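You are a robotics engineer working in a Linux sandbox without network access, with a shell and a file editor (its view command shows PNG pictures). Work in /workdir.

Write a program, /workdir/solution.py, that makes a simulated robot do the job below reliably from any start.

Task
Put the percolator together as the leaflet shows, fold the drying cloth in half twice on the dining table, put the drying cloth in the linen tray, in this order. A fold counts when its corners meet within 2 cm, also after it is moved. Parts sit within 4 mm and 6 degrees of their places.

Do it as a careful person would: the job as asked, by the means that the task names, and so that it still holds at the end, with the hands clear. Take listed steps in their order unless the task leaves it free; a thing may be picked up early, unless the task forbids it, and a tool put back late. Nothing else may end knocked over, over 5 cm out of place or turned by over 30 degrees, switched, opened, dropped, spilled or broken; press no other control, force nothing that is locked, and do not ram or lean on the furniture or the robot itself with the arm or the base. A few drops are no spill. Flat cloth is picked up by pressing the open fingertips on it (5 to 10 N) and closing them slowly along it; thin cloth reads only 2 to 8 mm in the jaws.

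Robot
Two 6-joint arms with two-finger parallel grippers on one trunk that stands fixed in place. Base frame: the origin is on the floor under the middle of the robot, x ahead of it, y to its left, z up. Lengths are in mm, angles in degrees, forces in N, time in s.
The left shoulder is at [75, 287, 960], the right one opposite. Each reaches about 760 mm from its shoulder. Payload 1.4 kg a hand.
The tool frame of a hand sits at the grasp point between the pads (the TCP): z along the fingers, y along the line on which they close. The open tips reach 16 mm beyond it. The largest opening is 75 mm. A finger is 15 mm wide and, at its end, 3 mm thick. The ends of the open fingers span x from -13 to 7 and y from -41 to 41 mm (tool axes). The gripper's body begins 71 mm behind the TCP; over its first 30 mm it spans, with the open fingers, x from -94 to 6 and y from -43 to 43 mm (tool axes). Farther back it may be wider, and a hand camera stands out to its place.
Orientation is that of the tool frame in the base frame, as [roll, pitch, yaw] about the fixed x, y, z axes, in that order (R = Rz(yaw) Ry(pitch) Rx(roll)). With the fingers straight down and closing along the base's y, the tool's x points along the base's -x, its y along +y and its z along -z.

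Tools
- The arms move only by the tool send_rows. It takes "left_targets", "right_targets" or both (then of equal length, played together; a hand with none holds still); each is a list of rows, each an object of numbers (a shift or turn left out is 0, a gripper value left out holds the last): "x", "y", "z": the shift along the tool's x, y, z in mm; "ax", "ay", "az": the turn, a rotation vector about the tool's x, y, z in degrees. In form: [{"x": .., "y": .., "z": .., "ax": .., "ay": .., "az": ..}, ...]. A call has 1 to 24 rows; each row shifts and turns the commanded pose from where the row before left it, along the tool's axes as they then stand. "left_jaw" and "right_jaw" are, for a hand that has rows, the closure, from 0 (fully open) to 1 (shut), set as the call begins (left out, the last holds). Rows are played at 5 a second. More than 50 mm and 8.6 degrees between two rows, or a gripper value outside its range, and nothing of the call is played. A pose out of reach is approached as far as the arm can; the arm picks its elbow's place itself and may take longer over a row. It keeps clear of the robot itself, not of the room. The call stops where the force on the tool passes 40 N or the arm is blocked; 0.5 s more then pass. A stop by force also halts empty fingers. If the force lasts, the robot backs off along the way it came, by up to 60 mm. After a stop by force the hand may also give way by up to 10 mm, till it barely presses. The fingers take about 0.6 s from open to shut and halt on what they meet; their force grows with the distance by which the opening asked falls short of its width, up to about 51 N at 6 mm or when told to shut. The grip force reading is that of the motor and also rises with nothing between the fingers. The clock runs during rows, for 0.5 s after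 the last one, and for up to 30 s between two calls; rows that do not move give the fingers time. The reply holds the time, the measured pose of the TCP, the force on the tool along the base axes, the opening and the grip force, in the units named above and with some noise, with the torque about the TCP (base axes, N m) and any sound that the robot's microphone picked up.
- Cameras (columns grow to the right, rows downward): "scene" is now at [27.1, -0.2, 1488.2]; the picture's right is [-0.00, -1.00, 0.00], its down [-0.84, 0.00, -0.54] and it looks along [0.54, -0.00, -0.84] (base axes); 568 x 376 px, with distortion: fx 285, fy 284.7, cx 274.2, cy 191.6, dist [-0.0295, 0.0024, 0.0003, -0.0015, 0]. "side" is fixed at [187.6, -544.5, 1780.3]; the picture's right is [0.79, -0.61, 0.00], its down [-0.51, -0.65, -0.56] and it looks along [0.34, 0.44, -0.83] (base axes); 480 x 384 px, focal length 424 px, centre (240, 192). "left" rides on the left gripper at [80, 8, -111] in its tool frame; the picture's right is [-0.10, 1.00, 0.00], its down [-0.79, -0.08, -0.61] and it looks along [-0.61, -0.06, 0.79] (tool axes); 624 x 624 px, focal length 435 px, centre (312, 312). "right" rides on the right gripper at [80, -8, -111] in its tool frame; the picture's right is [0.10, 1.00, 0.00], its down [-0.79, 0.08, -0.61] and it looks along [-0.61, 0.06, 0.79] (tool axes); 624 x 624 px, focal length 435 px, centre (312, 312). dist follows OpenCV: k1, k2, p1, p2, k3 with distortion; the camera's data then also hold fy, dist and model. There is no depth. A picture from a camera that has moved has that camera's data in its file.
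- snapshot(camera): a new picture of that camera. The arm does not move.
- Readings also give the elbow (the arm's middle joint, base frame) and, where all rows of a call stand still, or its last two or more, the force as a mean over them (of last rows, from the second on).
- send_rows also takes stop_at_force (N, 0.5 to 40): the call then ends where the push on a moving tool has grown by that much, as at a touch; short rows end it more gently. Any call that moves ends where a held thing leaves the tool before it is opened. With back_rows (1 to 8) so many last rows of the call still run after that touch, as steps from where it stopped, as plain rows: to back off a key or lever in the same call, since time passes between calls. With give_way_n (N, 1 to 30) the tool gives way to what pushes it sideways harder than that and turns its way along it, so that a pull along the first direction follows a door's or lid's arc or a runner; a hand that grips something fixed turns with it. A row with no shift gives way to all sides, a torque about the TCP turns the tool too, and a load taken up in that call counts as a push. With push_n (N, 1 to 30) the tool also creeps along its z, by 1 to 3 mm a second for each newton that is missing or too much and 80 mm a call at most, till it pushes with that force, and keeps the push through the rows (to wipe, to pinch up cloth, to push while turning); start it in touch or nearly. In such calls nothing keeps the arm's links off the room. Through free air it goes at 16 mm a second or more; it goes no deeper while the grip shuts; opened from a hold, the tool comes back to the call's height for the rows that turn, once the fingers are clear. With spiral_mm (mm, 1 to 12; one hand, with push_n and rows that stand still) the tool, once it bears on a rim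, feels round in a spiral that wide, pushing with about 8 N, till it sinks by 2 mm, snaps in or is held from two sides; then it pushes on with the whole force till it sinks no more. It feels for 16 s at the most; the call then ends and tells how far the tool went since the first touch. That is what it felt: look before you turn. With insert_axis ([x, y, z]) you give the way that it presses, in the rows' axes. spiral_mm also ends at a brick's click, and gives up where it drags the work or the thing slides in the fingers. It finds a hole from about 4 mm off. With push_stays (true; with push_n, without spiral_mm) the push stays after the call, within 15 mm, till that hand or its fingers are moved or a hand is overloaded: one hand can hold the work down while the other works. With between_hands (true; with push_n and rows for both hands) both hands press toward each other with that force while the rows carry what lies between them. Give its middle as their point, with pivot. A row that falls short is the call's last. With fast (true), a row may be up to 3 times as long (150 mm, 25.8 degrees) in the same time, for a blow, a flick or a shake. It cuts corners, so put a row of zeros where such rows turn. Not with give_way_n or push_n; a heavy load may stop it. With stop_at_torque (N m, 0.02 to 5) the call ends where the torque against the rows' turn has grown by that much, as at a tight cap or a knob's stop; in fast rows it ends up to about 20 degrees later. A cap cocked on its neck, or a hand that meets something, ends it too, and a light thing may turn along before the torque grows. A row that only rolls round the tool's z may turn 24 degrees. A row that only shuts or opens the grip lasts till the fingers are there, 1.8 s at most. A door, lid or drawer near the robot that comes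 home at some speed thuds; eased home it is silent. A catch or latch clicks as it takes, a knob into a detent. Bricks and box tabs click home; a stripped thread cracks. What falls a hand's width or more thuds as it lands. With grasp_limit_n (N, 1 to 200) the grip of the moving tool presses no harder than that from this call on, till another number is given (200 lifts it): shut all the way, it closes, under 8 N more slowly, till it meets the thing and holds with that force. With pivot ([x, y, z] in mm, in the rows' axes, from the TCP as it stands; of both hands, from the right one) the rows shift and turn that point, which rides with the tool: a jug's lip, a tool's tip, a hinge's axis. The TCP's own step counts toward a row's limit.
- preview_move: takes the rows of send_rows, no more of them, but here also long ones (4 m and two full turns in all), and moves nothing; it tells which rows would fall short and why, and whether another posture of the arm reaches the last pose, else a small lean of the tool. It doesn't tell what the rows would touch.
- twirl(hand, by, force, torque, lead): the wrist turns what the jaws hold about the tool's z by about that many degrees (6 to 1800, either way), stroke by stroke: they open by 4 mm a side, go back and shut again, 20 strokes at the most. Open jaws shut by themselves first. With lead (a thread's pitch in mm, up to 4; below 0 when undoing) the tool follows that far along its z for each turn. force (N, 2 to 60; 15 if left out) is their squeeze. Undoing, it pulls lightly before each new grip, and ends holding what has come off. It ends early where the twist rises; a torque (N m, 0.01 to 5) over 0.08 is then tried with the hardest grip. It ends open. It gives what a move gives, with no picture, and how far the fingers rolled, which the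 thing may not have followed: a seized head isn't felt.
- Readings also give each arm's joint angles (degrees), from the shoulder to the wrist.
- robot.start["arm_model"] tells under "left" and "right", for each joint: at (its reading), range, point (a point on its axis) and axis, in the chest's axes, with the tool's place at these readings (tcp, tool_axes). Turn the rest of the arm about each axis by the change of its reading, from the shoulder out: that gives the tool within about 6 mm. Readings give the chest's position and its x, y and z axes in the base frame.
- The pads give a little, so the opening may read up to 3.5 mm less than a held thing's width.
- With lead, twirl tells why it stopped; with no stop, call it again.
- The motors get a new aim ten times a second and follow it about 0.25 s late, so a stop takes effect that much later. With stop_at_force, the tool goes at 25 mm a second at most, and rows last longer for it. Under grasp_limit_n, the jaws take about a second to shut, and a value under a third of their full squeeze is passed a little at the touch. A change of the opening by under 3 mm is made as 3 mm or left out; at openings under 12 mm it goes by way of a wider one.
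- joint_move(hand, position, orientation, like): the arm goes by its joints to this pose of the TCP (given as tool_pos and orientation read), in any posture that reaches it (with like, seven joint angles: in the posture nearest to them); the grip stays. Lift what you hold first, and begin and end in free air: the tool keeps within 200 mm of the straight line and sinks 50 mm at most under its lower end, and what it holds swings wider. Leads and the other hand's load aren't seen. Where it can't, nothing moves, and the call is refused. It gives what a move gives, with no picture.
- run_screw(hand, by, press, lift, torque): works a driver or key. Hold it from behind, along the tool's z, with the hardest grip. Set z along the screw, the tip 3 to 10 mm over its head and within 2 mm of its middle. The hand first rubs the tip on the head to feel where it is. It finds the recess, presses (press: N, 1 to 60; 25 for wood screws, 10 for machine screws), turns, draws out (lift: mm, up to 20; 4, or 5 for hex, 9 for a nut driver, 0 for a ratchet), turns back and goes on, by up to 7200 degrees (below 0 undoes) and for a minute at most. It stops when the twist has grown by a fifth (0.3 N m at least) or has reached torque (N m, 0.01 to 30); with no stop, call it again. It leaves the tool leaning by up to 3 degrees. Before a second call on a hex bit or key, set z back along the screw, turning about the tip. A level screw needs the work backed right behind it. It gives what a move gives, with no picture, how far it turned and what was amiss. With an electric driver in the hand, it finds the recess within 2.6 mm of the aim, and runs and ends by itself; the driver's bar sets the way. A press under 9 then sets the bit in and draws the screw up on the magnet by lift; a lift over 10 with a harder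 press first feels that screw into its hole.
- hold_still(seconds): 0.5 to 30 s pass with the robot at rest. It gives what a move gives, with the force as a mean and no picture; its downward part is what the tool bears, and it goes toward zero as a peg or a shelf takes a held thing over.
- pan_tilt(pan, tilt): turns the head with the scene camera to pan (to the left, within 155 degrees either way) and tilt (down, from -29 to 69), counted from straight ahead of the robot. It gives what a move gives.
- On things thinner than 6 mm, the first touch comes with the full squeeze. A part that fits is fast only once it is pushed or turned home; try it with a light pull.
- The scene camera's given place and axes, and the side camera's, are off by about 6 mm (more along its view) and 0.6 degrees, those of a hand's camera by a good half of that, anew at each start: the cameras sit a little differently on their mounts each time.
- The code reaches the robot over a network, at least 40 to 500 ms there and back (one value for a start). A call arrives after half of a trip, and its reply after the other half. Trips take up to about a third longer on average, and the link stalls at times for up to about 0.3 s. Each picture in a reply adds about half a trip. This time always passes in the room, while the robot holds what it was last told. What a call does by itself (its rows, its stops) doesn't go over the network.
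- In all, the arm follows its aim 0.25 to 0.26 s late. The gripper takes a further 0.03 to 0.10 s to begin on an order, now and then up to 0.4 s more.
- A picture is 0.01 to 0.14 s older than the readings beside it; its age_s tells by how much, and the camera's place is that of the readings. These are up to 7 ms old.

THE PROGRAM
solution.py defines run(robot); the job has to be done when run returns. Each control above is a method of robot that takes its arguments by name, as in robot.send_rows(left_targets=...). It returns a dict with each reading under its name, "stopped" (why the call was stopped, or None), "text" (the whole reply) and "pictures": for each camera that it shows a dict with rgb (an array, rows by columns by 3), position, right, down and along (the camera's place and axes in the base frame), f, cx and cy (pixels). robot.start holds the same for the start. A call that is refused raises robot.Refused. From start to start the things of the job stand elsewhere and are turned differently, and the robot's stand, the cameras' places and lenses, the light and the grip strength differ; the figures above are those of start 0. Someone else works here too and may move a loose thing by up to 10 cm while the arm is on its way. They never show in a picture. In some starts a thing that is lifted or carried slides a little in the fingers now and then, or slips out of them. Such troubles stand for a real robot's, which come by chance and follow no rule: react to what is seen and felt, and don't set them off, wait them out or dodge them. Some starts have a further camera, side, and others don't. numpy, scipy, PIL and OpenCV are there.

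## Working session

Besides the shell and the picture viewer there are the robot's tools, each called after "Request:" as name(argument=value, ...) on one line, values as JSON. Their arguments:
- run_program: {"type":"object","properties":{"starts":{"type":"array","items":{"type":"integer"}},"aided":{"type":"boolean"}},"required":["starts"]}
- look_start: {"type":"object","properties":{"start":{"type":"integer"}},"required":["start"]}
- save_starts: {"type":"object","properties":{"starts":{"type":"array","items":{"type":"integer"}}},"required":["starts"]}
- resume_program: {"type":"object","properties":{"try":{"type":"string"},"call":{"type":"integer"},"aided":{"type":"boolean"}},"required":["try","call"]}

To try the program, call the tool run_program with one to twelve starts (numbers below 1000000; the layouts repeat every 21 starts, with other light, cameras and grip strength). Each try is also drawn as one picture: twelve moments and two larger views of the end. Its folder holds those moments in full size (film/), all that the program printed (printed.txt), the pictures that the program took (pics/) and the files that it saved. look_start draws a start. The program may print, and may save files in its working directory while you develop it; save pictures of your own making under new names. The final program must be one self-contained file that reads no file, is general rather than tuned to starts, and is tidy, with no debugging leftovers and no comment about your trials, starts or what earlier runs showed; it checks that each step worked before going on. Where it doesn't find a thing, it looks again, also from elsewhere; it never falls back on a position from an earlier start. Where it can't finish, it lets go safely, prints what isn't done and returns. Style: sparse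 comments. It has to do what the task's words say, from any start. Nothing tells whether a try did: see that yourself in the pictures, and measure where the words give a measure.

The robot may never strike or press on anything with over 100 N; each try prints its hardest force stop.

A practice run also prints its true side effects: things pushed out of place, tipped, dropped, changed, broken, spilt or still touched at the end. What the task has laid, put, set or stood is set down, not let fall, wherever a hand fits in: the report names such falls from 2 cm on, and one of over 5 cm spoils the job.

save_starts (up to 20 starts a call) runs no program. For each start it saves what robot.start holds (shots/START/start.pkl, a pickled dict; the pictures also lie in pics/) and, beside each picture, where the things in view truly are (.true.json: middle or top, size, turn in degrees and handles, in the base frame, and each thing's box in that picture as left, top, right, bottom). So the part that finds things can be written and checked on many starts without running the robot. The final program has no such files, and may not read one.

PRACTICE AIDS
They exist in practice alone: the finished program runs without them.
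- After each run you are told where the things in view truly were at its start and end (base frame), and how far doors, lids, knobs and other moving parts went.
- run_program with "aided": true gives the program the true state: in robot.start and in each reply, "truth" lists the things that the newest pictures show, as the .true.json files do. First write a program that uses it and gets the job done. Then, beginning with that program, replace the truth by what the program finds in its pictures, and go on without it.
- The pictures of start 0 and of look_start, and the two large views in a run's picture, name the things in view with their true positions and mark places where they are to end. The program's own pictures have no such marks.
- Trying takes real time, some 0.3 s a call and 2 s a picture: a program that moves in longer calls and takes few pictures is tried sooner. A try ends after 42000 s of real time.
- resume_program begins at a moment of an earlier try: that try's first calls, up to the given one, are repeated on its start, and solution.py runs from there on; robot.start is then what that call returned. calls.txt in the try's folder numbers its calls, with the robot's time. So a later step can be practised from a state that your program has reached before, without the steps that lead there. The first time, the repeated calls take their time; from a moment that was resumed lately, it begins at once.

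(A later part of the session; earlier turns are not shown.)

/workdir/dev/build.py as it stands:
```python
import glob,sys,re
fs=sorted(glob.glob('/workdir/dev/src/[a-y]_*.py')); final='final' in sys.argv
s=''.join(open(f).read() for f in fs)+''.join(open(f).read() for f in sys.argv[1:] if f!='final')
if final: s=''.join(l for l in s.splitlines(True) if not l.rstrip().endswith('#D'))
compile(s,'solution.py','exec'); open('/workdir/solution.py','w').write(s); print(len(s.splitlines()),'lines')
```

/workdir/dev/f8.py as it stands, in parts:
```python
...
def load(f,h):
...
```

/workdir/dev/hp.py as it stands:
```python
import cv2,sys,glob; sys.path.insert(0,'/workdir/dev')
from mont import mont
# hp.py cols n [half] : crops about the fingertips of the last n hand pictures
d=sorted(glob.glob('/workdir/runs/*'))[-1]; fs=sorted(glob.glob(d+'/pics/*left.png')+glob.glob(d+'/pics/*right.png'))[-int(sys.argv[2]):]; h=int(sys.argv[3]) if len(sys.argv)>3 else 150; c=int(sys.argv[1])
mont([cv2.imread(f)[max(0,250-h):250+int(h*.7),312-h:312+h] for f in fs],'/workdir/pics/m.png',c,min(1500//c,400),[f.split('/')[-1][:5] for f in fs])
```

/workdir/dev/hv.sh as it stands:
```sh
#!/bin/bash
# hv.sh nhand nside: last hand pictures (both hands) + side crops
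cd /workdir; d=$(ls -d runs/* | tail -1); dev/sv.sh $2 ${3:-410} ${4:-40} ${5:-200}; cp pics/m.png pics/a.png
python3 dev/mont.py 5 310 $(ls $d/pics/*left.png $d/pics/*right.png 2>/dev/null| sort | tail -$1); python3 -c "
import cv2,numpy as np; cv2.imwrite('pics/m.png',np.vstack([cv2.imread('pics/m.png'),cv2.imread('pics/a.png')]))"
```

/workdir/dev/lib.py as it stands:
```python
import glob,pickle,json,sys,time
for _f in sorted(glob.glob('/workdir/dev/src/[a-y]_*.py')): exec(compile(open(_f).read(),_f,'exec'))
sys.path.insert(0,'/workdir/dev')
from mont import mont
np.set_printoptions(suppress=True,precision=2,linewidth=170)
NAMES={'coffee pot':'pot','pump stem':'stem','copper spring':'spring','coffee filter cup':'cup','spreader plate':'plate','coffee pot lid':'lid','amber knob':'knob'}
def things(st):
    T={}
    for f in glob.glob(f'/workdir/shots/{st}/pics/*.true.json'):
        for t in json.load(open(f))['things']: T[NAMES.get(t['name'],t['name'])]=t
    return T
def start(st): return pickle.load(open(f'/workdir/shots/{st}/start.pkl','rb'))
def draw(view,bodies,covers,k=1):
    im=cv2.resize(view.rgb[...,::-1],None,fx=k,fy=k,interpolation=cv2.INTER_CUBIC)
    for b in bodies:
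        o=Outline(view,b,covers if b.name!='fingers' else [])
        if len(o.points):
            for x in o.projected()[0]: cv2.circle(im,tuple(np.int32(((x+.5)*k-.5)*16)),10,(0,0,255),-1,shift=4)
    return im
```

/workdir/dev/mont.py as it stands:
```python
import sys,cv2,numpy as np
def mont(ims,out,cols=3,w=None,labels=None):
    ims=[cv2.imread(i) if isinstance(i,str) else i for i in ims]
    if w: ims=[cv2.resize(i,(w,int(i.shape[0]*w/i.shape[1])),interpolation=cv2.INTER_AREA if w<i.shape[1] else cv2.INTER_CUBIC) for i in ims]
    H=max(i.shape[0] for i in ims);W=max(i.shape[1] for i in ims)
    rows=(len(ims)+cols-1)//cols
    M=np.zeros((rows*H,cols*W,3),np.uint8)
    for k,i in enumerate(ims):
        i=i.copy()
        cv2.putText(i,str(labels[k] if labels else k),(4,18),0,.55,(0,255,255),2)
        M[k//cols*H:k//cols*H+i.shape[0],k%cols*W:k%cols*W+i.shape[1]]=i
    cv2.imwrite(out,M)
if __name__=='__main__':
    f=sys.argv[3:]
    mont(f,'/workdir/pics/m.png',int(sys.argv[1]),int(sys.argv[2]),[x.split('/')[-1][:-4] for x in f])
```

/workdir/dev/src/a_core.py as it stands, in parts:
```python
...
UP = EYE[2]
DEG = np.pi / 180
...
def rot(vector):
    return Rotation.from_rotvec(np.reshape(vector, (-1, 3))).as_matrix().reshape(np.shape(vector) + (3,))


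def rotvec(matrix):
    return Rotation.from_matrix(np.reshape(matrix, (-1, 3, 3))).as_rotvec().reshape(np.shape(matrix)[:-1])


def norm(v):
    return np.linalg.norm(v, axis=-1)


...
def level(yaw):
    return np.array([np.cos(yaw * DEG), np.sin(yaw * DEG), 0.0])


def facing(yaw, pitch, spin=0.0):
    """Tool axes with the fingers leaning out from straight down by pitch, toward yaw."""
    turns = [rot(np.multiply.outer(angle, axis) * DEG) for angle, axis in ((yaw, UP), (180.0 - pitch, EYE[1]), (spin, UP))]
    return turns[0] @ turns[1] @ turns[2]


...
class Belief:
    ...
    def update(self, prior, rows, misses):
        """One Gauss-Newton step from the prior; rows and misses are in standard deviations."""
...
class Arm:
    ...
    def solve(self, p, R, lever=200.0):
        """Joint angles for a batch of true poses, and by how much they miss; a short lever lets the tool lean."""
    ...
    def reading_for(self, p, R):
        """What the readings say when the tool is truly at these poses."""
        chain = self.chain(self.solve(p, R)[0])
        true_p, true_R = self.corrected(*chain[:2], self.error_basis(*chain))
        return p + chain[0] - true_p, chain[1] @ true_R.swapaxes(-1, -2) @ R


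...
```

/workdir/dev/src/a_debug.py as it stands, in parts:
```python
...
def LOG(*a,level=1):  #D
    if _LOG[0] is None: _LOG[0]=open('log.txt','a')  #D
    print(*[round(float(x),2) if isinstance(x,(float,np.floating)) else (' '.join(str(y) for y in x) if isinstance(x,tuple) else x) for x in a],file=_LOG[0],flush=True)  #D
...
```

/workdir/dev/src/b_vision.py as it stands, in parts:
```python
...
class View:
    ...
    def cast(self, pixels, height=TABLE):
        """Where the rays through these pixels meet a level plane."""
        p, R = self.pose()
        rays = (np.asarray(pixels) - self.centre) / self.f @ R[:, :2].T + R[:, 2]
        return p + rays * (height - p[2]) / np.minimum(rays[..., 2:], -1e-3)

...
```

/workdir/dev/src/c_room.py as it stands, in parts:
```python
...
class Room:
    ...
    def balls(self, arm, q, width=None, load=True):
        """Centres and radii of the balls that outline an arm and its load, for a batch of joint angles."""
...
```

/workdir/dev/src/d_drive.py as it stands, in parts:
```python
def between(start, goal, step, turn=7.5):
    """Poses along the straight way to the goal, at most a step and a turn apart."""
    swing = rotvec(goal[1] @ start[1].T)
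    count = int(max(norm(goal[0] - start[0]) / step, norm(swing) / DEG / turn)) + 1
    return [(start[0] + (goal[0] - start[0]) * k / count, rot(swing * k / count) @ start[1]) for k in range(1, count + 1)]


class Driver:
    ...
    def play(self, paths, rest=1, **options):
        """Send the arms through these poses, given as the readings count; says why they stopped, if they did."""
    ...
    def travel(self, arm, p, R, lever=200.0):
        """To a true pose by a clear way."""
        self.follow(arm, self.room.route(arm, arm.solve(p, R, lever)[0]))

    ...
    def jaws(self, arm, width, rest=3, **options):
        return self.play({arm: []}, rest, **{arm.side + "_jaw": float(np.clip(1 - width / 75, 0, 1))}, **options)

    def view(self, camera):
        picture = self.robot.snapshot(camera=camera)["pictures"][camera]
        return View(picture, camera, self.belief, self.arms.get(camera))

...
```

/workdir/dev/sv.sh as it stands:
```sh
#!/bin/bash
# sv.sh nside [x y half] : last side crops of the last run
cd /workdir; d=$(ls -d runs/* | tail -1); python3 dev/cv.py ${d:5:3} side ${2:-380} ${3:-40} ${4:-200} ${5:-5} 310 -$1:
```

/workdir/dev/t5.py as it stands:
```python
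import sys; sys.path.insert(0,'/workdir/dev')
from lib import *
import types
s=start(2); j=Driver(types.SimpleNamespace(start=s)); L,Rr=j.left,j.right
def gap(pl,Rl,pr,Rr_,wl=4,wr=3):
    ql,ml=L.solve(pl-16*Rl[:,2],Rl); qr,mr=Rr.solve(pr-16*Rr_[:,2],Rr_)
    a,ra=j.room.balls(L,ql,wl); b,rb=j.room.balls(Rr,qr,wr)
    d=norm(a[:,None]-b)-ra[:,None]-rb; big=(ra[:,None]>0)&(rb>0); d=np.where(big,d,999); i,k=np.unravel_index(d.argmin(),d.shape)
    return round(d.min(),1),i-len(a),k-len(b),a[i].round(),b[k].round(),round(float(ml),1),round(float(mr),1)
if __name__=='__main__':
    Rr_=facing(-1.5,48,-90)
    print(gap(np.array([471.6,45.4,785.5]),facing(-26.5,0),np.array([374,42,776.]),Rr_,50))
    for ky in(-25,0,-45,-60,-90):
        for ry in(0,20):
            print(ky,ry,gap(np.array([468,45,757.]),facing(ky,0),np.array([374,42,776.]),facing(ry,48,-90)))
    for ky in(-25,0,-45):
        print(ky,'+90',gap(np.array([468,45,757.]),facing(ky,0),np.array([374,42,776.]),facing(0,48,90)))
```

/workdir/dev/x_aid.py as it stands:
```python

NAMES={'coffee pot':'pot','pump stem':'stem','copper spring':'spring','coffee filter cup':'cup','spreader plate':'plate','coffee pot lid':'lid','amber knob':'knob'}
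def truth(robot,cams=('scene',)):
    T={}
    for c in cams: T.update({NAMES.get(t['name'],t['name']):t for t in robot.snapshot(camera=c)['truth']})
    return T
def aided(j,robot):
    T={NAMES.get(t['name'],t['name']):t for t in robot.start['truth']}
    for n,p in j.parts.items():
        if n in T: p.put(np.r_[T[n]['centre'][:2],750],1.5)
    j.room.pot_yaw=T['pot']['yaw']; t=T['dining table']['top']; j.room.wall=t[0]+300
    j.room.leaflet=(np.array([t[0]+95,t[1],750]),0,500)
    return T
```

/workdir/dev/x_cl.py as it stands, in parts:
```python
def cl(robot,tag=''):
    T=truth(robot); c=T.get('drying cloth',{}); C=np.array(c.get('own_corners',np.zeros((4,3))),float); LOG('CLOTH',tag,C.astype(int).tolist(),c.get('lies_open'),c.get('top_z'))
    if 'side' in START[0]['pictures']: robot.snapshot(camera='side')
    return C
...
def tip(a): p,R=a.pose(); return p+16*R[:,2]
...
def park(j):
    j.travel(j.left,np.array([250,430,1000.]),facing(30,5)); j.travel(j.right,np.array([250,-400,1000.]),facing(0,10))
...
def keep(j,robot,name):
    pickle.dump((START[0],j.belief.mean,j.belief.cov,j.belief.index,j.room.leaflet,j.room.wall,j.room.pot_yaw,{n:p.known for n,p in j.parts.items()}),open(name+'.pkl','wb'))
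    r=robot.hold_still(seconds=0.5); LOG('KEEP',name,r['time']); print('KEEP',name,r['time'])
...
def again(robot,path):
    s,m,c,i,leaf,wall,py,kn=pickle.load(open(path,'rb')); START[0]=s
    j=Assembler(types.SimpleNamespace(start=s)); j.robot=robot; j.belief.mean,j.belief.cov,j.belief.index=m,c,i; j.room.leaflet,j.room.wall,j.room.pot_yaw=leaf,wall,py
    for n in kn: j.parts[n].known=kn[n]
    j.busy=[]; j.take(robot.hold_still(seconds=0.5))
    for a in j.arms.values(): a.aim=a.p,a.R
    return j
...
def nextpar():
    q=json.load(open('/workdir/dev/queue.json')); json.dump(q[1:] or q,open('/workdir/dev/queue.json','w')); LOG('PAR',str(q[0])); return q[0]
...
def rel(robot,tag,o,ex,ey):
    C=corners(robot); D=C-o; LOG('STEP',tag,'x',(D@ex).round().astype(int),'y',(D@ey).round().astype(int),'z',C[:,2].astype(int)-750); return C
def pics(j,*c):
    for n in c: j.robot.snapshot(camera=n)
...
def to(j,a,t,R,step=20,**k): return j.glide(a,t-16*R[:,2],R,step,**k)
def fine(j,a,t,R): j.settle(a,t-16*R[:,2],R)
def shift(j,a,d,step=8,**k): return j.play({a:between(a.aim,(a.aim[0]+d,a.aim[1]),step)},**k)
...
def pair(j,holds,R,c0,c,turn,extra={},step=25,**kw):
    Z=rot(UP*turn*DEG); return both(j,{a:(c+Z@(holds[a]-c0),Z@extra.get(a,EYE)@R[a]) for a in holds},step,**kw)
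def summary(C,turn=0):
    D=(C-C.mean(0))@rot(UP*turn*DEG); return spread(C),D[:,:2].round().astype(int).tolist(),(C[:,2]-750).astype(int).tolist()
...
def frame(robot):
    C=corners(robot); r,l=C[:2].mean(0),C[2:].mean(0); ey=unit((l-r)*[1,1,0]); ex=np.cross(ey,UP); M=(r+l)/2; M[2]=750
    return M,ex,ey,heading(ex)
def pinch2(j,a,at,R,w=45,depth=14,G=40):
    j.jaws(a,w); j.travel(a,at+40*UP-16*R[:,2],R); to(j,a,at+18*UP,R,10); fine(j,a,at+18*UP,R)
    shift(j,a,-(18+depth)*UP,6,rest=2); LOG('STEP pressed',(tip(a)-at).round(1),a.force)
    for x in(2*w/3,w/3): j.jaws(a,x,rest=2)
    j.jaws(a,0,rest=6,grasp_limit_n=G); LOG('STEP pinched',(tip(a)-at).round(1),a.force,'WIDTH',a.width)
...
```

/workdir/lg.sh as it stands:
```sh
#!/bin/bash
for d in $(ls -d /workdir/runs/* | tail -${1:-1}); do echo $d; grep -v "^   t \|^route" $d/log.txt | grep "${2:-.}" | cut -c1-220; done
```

```bash
cd /workdir && cat >> dev/x_cl.py <<'E'
def neck(j,a,at,yaw,T=35,w=74,depth=14,G=40,strokes=(),look=True):
    R=facing(yaw,T,180); d=level(yaw); t=at+5.5*np.cos(T*DEG)*d+5.5*np.sin(T*DEG)*UP
    j.jaws(a,w); j.travel(a,t+40*UP-16*R[:,2],R)
    for k,w1 in enumerate(list(strokes)+[0]):
        to(j,a,t+14*UP,R,10); fine(j,a,t+14*UP,R); shift(j,a,-(14+depth)*UP,6,rest=2); LOG('STEP pressed',((tip(a)-t)@rot(UP*yaw*DEG)).round(1),a.force)
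        if look: pics(j,a.side)
        for x in np.linspace(w,max(w1,12),4)[1:]:
            j.jaws(a,x,rest=2)
        if look: pics(j,a.side)
        if w1: shift(j,a,(depth+8)*UP,6); j.jaws(a,w)
    j.jaws(a,0,rest=6,grasp_limit_n=G); LOG('STEP necked',((tip(a)-t)@rot(UP*yaw*DEG)).round(1),a.force,'WIDTH',a.width)
    if look: pics(j,a.side)
    return R
E
cat > dev/x9.py <<'E'
def run(robot):
    j=again(robot,'/workdir/runs/048_start2/strip.pkl'); L,Rr=j.left,j.right; P=dict(x=8,T=35,strokes=[]); P.update(nextpar())
    M,ex,ey,yaw=frame(robot); rel(robot,'start',M,ex,ey)
    neck(j,Rr,M+P['x']*ex+3*UP,yaw,P['T'],strokes=P['strokes']); rel(robot,'neck',M,ex,ey)
    shift(j,Rr,50*UP,10); rel(robot,('up',Rr.width),M,ex,ey); pics(j,'right','side')
E
echo '[{},{"strokes":[34],"x":12}]' > dev/queue.json; python3 dev/build.py dev/x_aid.py dev/x_cl.py dev/x9.py
```

```text
1095 lines
```

Request:
resume_program(try="048_start2", call=59, aided=true)

```text
start 2: the program ran to its end; ended at 104 s after 21 calls; force stops 0; side effects: drying towel is still touched; picture: runs/049_start2/film.png
truly, at the start (base frame, mm): coffee pot middle [456.0, -267.0, 807.0], turned -1.0 degrees; pump stem middle [338.0, -400.0, 815.0], turned 165.0 degrees; copper spring middle [645.0, -360.0, 760.0], turned 36.0 degrees; coffee filter cup middle [234.0, -426.0, 770.0], turned -76.0 degrees; spreader plate middle [266.0, -219.0, 757.0], turned 1.0 degrees; coffee pot lid middle [470.0, -401.0, 773.0], turned -155.0 degrees; amber knob middle [236.0, -337.0, 765.0], turned 2.0 degrees; drying cloth middle [375.0, 41.0, 751.0], its own corners [[226.0, -164.0, 751.0], [508.0, -166.0, 751.0], [517.0, 237.0, 751.0], [235.0, 239.0, 751.0]], 100% lying open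; dining table top [471.0, 30.0, 750.0], turned -90.0 degrees; linen tray top [417.0, 411.0, 757.0], turned -99.0 degrees; leaflet middle [666.0, 38.0, 883.0], turned -87.0 degrees
truly, at the end (base frame, mm): coffee pot middle [456.0, -267.0, 807.0], turned -1.0 degrees; pump stem middle [338.0, -400.0, 815.0], turned 165.0 degrees; copper spring middle [645.0, -360.0, 760.0], turned 36.0 degrees; coffee filter cup middle [234.0, -426.0, 770.0], turned -76.0 degrees; spreader plate middle [266.0, -219.0, 757.0], turned 1.0 degrees; coffee pot lid middle [470.0, -401.0, 773.0], turned -155.0 degrees; amber knob middle [236.0, -337.0, 765.0], turned 2.0 degrees; drying cloth middle [409.0, 20.0, 759.0], its own corners [[273.0, -103.0, 753.0], [281.0, -103.0, 751.0], [382.0, 194.0, 751.0], [368.0, 183.0, 752.0]], 46% lying open; dining table top [471.0, 30.0, 750.0], turned -90.0 degrees; linen tray top [417.0, 411.0, 757.0], turned -99.0 degrees; leaflet middle [666.0, 38.0, 883.0], turned -87.0 degrees; linen tray middle [417.0, 411.0, 765.0], turned -99.0 degrees
```

```bash
cd /workdir && ./lg.sh 1 "SHORT\|STEP\|RESULT\|PAR"; python3 dev/hp.py 4 4 200
```

```text
/workdir/runs/049_start2
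PAR {}
STEP start x [-3  3  5 -5] y [-204 -197  203  198] z [3 1 1 2]
STEP pressed [4.6 2.4 1.6] [-1.4 -0.4  5.5]
STEP necked [7.7 4.2 1.9] [ 0.2 -0.2  4.7] WIDTH 3.9
STEP neck x [-30 -22 -33 -42] y [-160 -156  167  153] z [3 1 1 2]
STEP up 3.9 x [-31 -24 -44 -53] y [-163 -159  154  138] z [3 1 1 2]
```

View /workdir/pics/m.png

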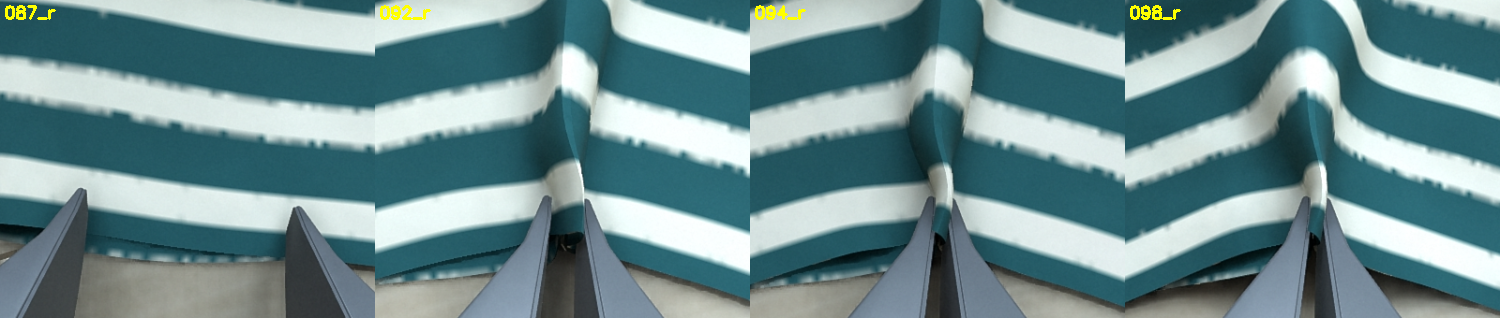

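```bash
cd /workdir && cat >> dev/x_cl.py <<'E'
def teal_points(j,cam,z=752):
    v=j.view(cam); r,g,b=np.moveaxis(cv2.GaussianBlur(v.rgb,(0,0),1).astype(float),-1,0)
    m=cv2.morphologyEx(np.uint8(((g-r)/(g+r+20)>.17)&(g>.75*b)),cv2.MORPH_OPEN,np.ones((3,3)))
    return v.cast(np.argwhere(m)[:,::-1].astype(float),z)
def edge_at(j,cam,M,ex,ey,ys,far=False,z=752):
    D=teal_points(j,cam,z)-M; x,y=D@ex,D@ey
    return [np.percentile(x[(abs(y-k)<4)&(abs(x-(125 if far else 20))<60)],99.7 if far else .3) for k in ys]
def layout(j,at,R,c0,path,robot,ex,ey,leans={},step=25,pic=()):
    for n,(c,t,k) in enumerate(path):
        pair(j,at,R,c0,c,t,{a:rot(-ex*k[a]*DEG) for a in k},step); Z=rot(UP*t*DEG); a,b=at
        rel(robot,(*(c-c0).round(),a.width,b.width,*((tip(a)-tip(b))@Z@np.array([ex,ey,UP]).T).round()),tip(b),Z@ex,Z@ey)
        if n in pic: pics(j,'side')
    return Z@ex,Z@ey
E
cat > dev/x10.py <<'E'
def run(robot):
    j=again(robot,'/workdir/runs/048_start2/strip.pkl'); L,Rr=j.left,j.right; P=dict(x=6,T=35,kp=28,kx=116,kw=40,offL=0,off=0,H=180,dz=0,pull=4,roll=0); P.update(nextpar())
    M,ex,ey,yaw=frame(robot); rel(robot,'start',M,ex,ey); R={L:facing(yaw-90,P['kp'])}
    pinch2(j,L,M+P['kx']*ex+P['offL']*ey+3*UP,R[L],P['kw']); shift(j,L,14*UP); C=rel(robot,'K',M,ex,ey); pics(j,'left')
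    Q=facing(yaw,P['T'],180); j.jaws(Rr,74); j.travel(Rr,M+50*UP-16*Q[:,2],Q); y0=(C.mean(0)-M)@ey+P['off']; e=edge_at(j,'right',M,ex,ey,(y0-37,y0,y0+37)); LOG('STEP edge',np.array(e))
    R[Rr]=neck(j,Rr,M+(np.mean(e[::2])+P['x'])*ex+y0*ey+3*UP,yaw,P['T']); rel(robot,'neck',M,ex,ey)
    at={a:np.r_[tip(a)[:2],750] for a in R}; LOG('STEP tips',(at[L]-M)@rot(UP*yaw*DEG),(at[Rr]-M)@rot(UP*yaw*DEG))
    at[Rr]+=P['dz']*UP; at[L]+=P['pull']*ex; c0=(at[L]+at[Rr])/2; c0[2]=750; top=np.array([365,-70,750.]); H=P['H']*UP; r=P['roll']
    ex,ey=layout(j,at,R,c0,[(c0+60*UP,0,{}),(top*[1,0,1]+c0*[0,1,0]+H,0,{L:15}),(top+H,0,{L:20}),(top+70*ey+H-40*UP,0,{L:15,Rr:r}),(top+140*ey+80*UP,0,{L:5,Rr:r}),(top+215*ey+12*UP,0,{Rr:r})],robot,ex,ey,pic=(0,2,4,5))
    j.play({L:[],Rr:[]},5,left_jaw=.75,right_jaw=.75); pics(j,'right')
    j.play({L:between(L.aim,(L.aim[0]+50*UP+10*ey,L.aim[1]),20),Rr:between(Rr.aim,(Rr.aim[0]-25*ex+40*UP,Rr.aim[1]),12)}); pics(j,'right'); park(j); LOG('RESULT',*summary(cl(robot),yaw)); keep(j,robot,'square')
E
echo '[{}]' > dev/queue.json; python3 dev/build.py dev/x_aid.py dev/x_cl.py dev/x10.py
```

```text
1114 lines
```

Request:
resume_program(try="048_start2", call=59, aided=true)

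```text
start 2: the program ran to its end; ended at 159 s after 63 calls; force stops 0; side effects: none; picture: runs/050_start2/film.png
truly, at the start (base frame, mm): coffee pot middle [456.0, -267.0, 807.0], turned -1.0 degrees; pump stem middle [338.0, -400.0, 815.0], turned 165.0 degrees; copper spring middle [645.0, -360.0, 760.0], turned 36.0 degrees; coffee filter cup middle [234.0, -426.0, 770.0], turned -76.0 degrees; spreader plate middle [266.0, -219.0, 757.0], turned 1.0 degrees; coffee pot lid middle [470.0, -401.0, 773.0], turned -155.0 degrees; amber knob middle [236.0, -337.0, 765.0], turned 2.0 degrees; drying cloth middle [375.0, 41.0, 751.0], its own corners [[226.0, -164.0, 751.0], [508.0, -166.0, 751.0], [517.0, 237.0, 751.0], [235.0, 239.0, 751.0]], 100% lying open; dining table top [471.0, 30.0, 750.0], turned -90.0 degrees; linen tray top [417.0, 411.0, 757.0], turned -99.0 degrees; leaflet middle [666.0, 38.0, 883.0], turned -87.0 degrees
truly, at the end (base frame, mm): coffee pot middle [456.0, -267.0, 807.0], turned -1.0 degrees; pump stem middle [338.0, -400.0, 815.0], turned 165.0 degrees; copper spring middle [645.0, -360.0, 760.0], turned 36.0 degrees; coffee filter cup middle [234.0, -426.0, 770.0], turned -76.0 degrees; spreader plate middle [266.0, -219.0, 757.0], turned 1.0 degrees; coffee pot lid middle [470.0, -401.0, 773.0], turned -155.0 degrees; amber knob middle [236.0, -337.0, 765.0], turned 2.0 degrees; drying cloth middle [434.0, 76.0, 760.0], its own corners [[349.0, -32.0, 751.0], [348.0, -11.0, 751.0], [354.0, 11.0, 751.0], [343.0, 69.0, 751.0]], 27% lying open; dining table top [471.0, 30.0, 750.0], turned -90.0 degrees; linen tray top [417.0, 411.0, 757.0], turned -99.0 degrees; linen tray middle [417.0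, 411.0, 765.0], turned -99.0 degrees
KEEP square 158.6
```

```bash
cd /workdir && ./lg.sh 1 "SHORT\|STEP\|RESULT\|PAR"; dev/hv.sh 5 5 400 20 220
```

```text
/workdir/runs/050_start2
PAR {}
STEP start x [-3  3  5 -5] y [-204 -197  203  198] z [3 1 1 2]
STEP pressed [ 1.1 -1.1  4. ] [-0.3  1.3  6.4]
STEP pinched [ 3.8 -7.   4.1] [-2.1  1.4  5.4] WIDTH 2.7
STEP K x [ 9 15 13  3] y [-190 -192  193  166] z [2 1 1 2]
STEP edge [7.49 3.03 1.33]
STEP pressed [3.9 3.5 1. ] [-0.7 -0.2  4.6]
STEP necked [6.8 5.9 0.3] [-0.2 -0.2  4.7] WIDTH 2.4
STEP neck x [-14 -11  -6 -12] y [-166 -159  165  144] z [3 1 1 2]
STEP tips [119.3   -4.11   0.  ] [21.74  0.4   0.  ]
STEP 0.0 0.0 60.0 2.4 2.4 99.0 1.0 14.0 x [-29 -27 -34 -38] y [-155 -150  154  132] z [3 1 1 2]
STEP -65.0 0.0 180.0 2.4 2.4 100.0 -2.0 -10.0 x [ 26  20 -14 -29] y [-41 -20  19  11] z [ 1  9  7 42]
STEP -65.0 -76.0 180.0 2.4 2.4 99.0 -3.0 -9.0 x [ 29  22 -17 -30] y [-33 -15   7   0] z [ 2 11  7 43]
STEP -39.0 -11.0 140.0 2.4 2.4 100.0 -2.0 -9.0 x [ 17  10   1 -26] y [-88 -68 -52  -4] z [1 1 1 6]
STEP -12.0 54.0 80.0 2.4 2.4 98.0 -3.0 -11.0 x [ 15   7   4 -24] y [-154 -134 -110  -58] z [1 1 1 1]
SHORT right hand out of reach, approached as far as the arm can: row 5 (row 5: the arm can't take that pose from this posture; short by 19.0 mm and 0.0 degrees)
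STEP 17.0 123.0 12.0 2.4 2.4 100.0 8.0 -18.0 x [ 22  14  11 -21] y [-176 -158 -136  -86] z [1 1 1 1]
SHORT right hand out of reach, approached as far as the arm can: row 3 (row 3: the arm can't take that pose from this posture; short by 12.0 mm and 0.0 degrees)
RESULT 101 [[16, -38], [7, -19], [4, 4], [-28, 53]] [1, 1, 1, 1]
```

View /workdir/pics/m.png

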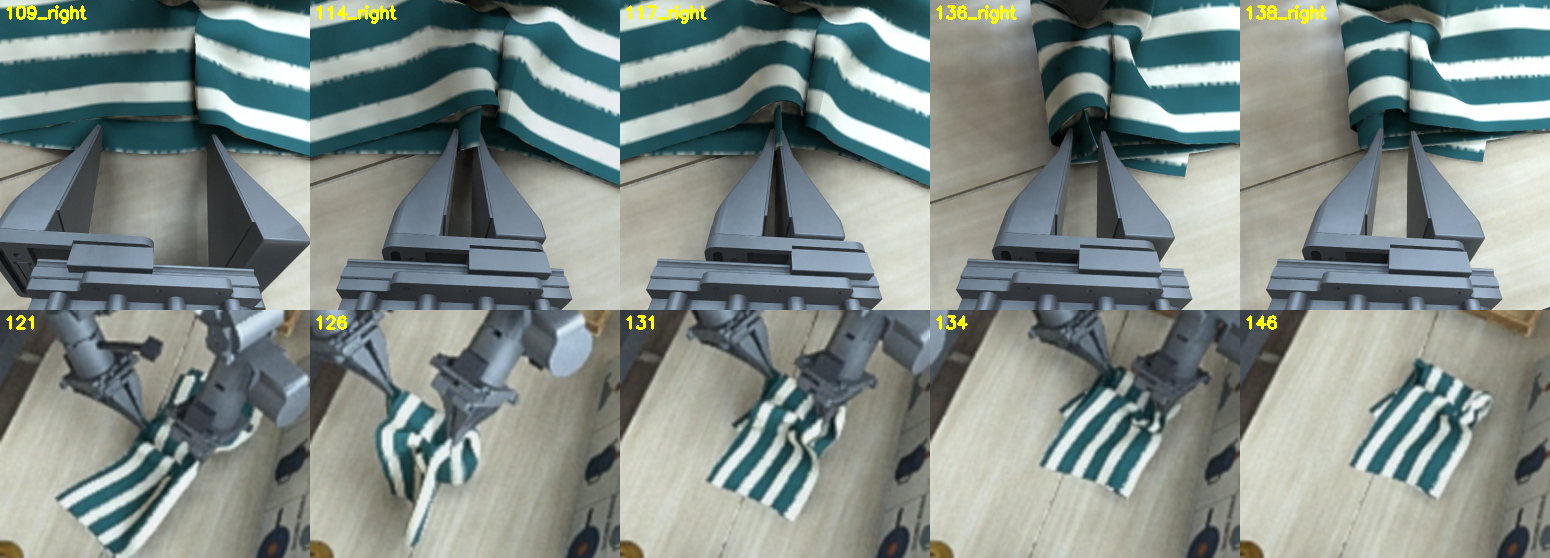

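```bash
cd /workdir && cat > dev/x11.py <<'E'
def run(robot):
    j=again(robot,'/workdir/runs/048_start2/strip.pkl'); L,Rr=j.left,j.right; rng=np.random.default_rng(1); out=[]
    def gap(q):
        a,ra=j.room.balls(L,q); b,rb=j.room.balls(Rr,Rr.q); return (norm(a[:,None]-b)-ra[:,None]-rb).min()
    for R in (facing(0,0),facing(90,15),facing(0,48,-90),facing(-20,35,180),facing(10,30)):
        j.travel(Rr,np.array([340,0,850.]),R); n=0
        while n<45:
            Q=facing(rng.uniform(-120,30),rng.uniform(0,35))@rot(np.array([rng.uniform(-.4,.4),0,0])); p=np.array([340,0,850.])+rng.uniform([-80,-40,-50],[260,260,60])
            q,m=L.solve(p,Q)
            if m>.3 or not 15<gap(q)<85: continue
            n+=1; pr,Rq=L.reading_for(p,Q); mid=pr+np.array([0,160,0]); rows=[]
            for a,b in(((L.p,L.R),(mid,Rq)),((mid,Rq),(pr,Rq))): rows.append(dict(zip(("x","y","z","ax","ay","az"),map(float,np.r_[(b[0]-a[0])@a[1],rotvec(a[1].T@b[1])/DEG]))))
            t=robot.preview_move(left_targets=rows)['text']; out.append((q,Rr.q.copy(),pr,Rq,Rr.p.copy(),Rr.R.copy(),t))
    pickle.dump(out,open('prev.pkl','wb'))
E
python3 dev/build.py dev/x_aid.py dev/x_cl.py dev/x11.py
```

```text
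1117 lines
```

Request:
resume_program(try="048_start2", call=59, aided=true)

```text
start 2: the program ran to its end; ended at 126 s after 232 calls; force stops 0; side effects: none; picture: runs/051_start2/film.png
truly, at the start (base frame, mm): coffee pot middle [456.0, -267.0, 807.0], turned -1.0 degrees; pump stem middle [338.0, -400.0, 815.0], turned 165.0 degrees; copper spring middle [645.0, -360.0, 760.0], turned 36.0 degrees; coffee filter cup middle [234.0, -426.0, 770.0], turned -76.0 degrees; spreader plate middle [266.0, -219.0, 757.0], turned 1.0 degrees; coffee pot lid middle [470.0, -401.0, 773.0], turned -155.0 degrees; amber knob middle [236.0, -337.0, 765.0], turned 2.0 degrees; drying cloth middle [375.0, 41.0, 751.0], its own corners [[226.0, -164.0, 751.0], [508.0, -166.0, 751.0], [517.0, 237.0, 751.0], [235.0, 239.0, 751.0]], 100% lying open; dining table top [471.0, 30.0, 750.0], turned -90.0 degrees; linen tray top [417.0, 411.0, 757.0], turned -99.0 degrees; leaflet middle [666.0, 38.0, 883.0], turned -87.0 degrees
truly, at the end (base frame, mm): coffee pot middle [456.0, -267.0, 807.0], turned -1.0 degrees; pump stem middle [338.0, -400.0, 815.0], turned 165.0 degrees; copper spring middle [645.0, -360.0, 760.0], turned 36.0 degrees; coffee filter cup middle [234.0, -426.0, 770.0], turned -76.0 degrees; spreader plate middle [266.0, -219.0, 757.0], turned 1.0 degrees; coffee pot lid middle [470.0, -401.0, 773.0], turned -155.0 degrees; amber knob middle [236.0, -337.0, 765.0], turned 2.0 degrees; drying cloth middle [426.0, 15.0, 752.0], its own corners [[283.0, -152.0, 753.0], [292.0, -148.0, 751.0], [446.0, 221.0, 751.0], [435.0, 220.0, 752.0]], 53% lying open; dining table top [471.0, 30.0, 750.0], turned -90.0 degrees;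 linen tray top [417.0, 411.0, 757.0], turned -99.0 degrees; linen tray middle [417.0, 411.0, 765.0], turned -99.0 degrees; leaflet middle [666.0, 38.0, 883.0], turned -87.0 degrees
```

```bash
cd /workdir && python3 - <<'E'
import pickle,glob,collections,re
d=pickle.load(open(sorted(glob.glob('runs/*'))[-1]+'/prev.pkl','rb'))
c=collections.Counter(re.sub(r'-?[\d.]+','N',x[-1])[:330] for x in d)
for k,v in c.most_common(6): print(v,k)
E
```

```text
209 every row is in reach
8 left hand would fall short: row N (row N: joint N at its end (N is at the shoulder); short by N mm and N degrees; another posture of the arm reaches the last pose)
5 left hand would fall short: row N, N (row N: joint N at its end (N is at the shoulder); short by N mm and N degrees; another posture of the arm reaches the last pose)
1 left hand would fall short: row N, N (row N: the arm would meet the robot's body; short by N mm and N degrees; another posture of the arm reaches the last pose)
1 left hand would fall short: row N, N (row N: joint N, N at its end (N is at the shoulder); short by N mm and N degrees; another posture of the arm reaches the last pose)
1 left hand would fall short: row N (row N: the arm would meet the other arm; short by N mm and N degrees; no clear posture reaches the last pose from here; it does with the tool turned by [N, N, N] degrees about the base axes)
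```

```bash
cd /workdir && sed -i 's/not 15<gap(q)<85/not -25<gap(q)<30/; s/rng.uniform(\[-80,-40,-50\],\[260,260,60\])/rng.uniform([-60,-40,-50],[200,160,50])/; s/n<45/n<70/' dev/x11.py && python3 dev/build.py dev/x_aid.py dev/x_cl.py dev/x11.py
```

```text
1117 lines
```

Request:
resume_program(try="048_start2", call=59, aided=true)

```text
start 2: the program ran to its end; ended at 135 s after 357 calls; force stops 0; side effects: none; picture: runs/052_start2/film.png
truly, at the start (base frame, mm): coffee pot middle [456.0, -267.0, 807.0], turned -1.0 degrees; pump stem middle [338.0, -400.0, 815.0], turned 165.0 degrees; copper spring middle [645.0, -360.0, 760.0], turned 36.0 degrees; coffee filter cup middle [234.0, -426.0, 770.0], turned -76.0 degrees; spreader plate middle [266.0, -219.0, 757.0], turned 1.0 degrees; coffee pot lid middle [470.0, -401.0, 773.0], turned -155.0 degrees; amber knob middle [236.0, -337.0, 765.0], turned 2.0 degrees; drying cloth middle [375.0, 41.0, 751.0], its own corners [[226.0, -164.0, 751.0], [508.0, -166.0, 751.0], [517.0, 237.0, 751.0], [235.0, 239.0, 751.0]], 100% lying open; dining table top [471.0, 30.0, 750.0], turned -90.0 degrees; linen tray top [417.0, 411.0, 757.0], turned -99.0 degrees; leaflet middle [666.0, 38.0, 883.0], turned -87.0 degrees
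truly, at the end (base frame, mm): coffee pot middle [456.0, -267.0, 807.0], turned -1.0 degrees; pump stem middle [338.0, -400.0, 815.0], turned 165.0 degrees; copper spring middle [645.0, -360.0, 760.0], turned 36.0 degrees; coffee filter cup middle [234.0, -426.0, 770.0], turned -76.0 degrees; spreader plate middle [266.0, -219.0, 757.0], turned 1.0 degrees; coffee pot lid middle [470.0, -401.0, 773.0], turned -155.0 degrees; amber knob middle [236.0, -337.0, 765.0], turned 2.0 degrees; drying cloth middle [426.0, 15.0, 752.0], its own corners [[283.0, -152.0, 753.0], [292.0, -148.0, 751.0], [446.0, 221.0, 751.0], [435.0, 220.0, 752.0]], 53% lying open; dining table top [471.0, 30.0, 750.0], turned -90.0 degrees; linen tray top [417.0, 411.0, 757.0], turned -99.0 degrees; linen tray middle [417.0, 411.0, 765.0], turned -99.0 degrees; leaflet middle [666.0, 38.0, 883.0], turned -87.0 degrees
```

```bash
cd /workdir/dev && cat > t8.py <<'E'
from t5 import *
import glob,collections
D=[x for r in sorted(glob.glob('/workdir/runs/05[12]*')) for x in pickle.load(open(r+'/prev.pkl','rb'))]
D=[x for x in D if 'in reach' in x[-1] or 'other arm' in x[-1]]; hit=np.array(['other arm' in x[-1] for x in D]); print(len(D),hit.sum())
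G=[]
for x in D:
    a,ra=j.room.balls(L,x[0],75); b,rb=j.room.balls(Rr,x[1],75); d=norm(a[:,None]-b)-ra[:,None]-rb; i,k=np.unravel_index(d.argmin(),d.shape); G.append((d.min(),i-len(a),k-len(b)))
G=np.array(G)
if __name__=='__main__':
  for lo in range(-30,90,10):
    m=(G[:,0]>=lo)&(G[:,0]<lo+10); print(lo,m.sum(),hit[m].sum())
  for g,h in sorted(zip(G.tolist(),hit),reverse=True):
    if h and g[0]>12: print(np.round(g))
E
python3 t8.py
```

```text
556 135
-30 46 34
-20 99 68
-10 89 23
0 79 7
10 61 1
20 62 1
30 35 0
40 25 0
50 20 0
60 21 0
70 13 0
80 5 0
[  21.  -17. -143.]
```

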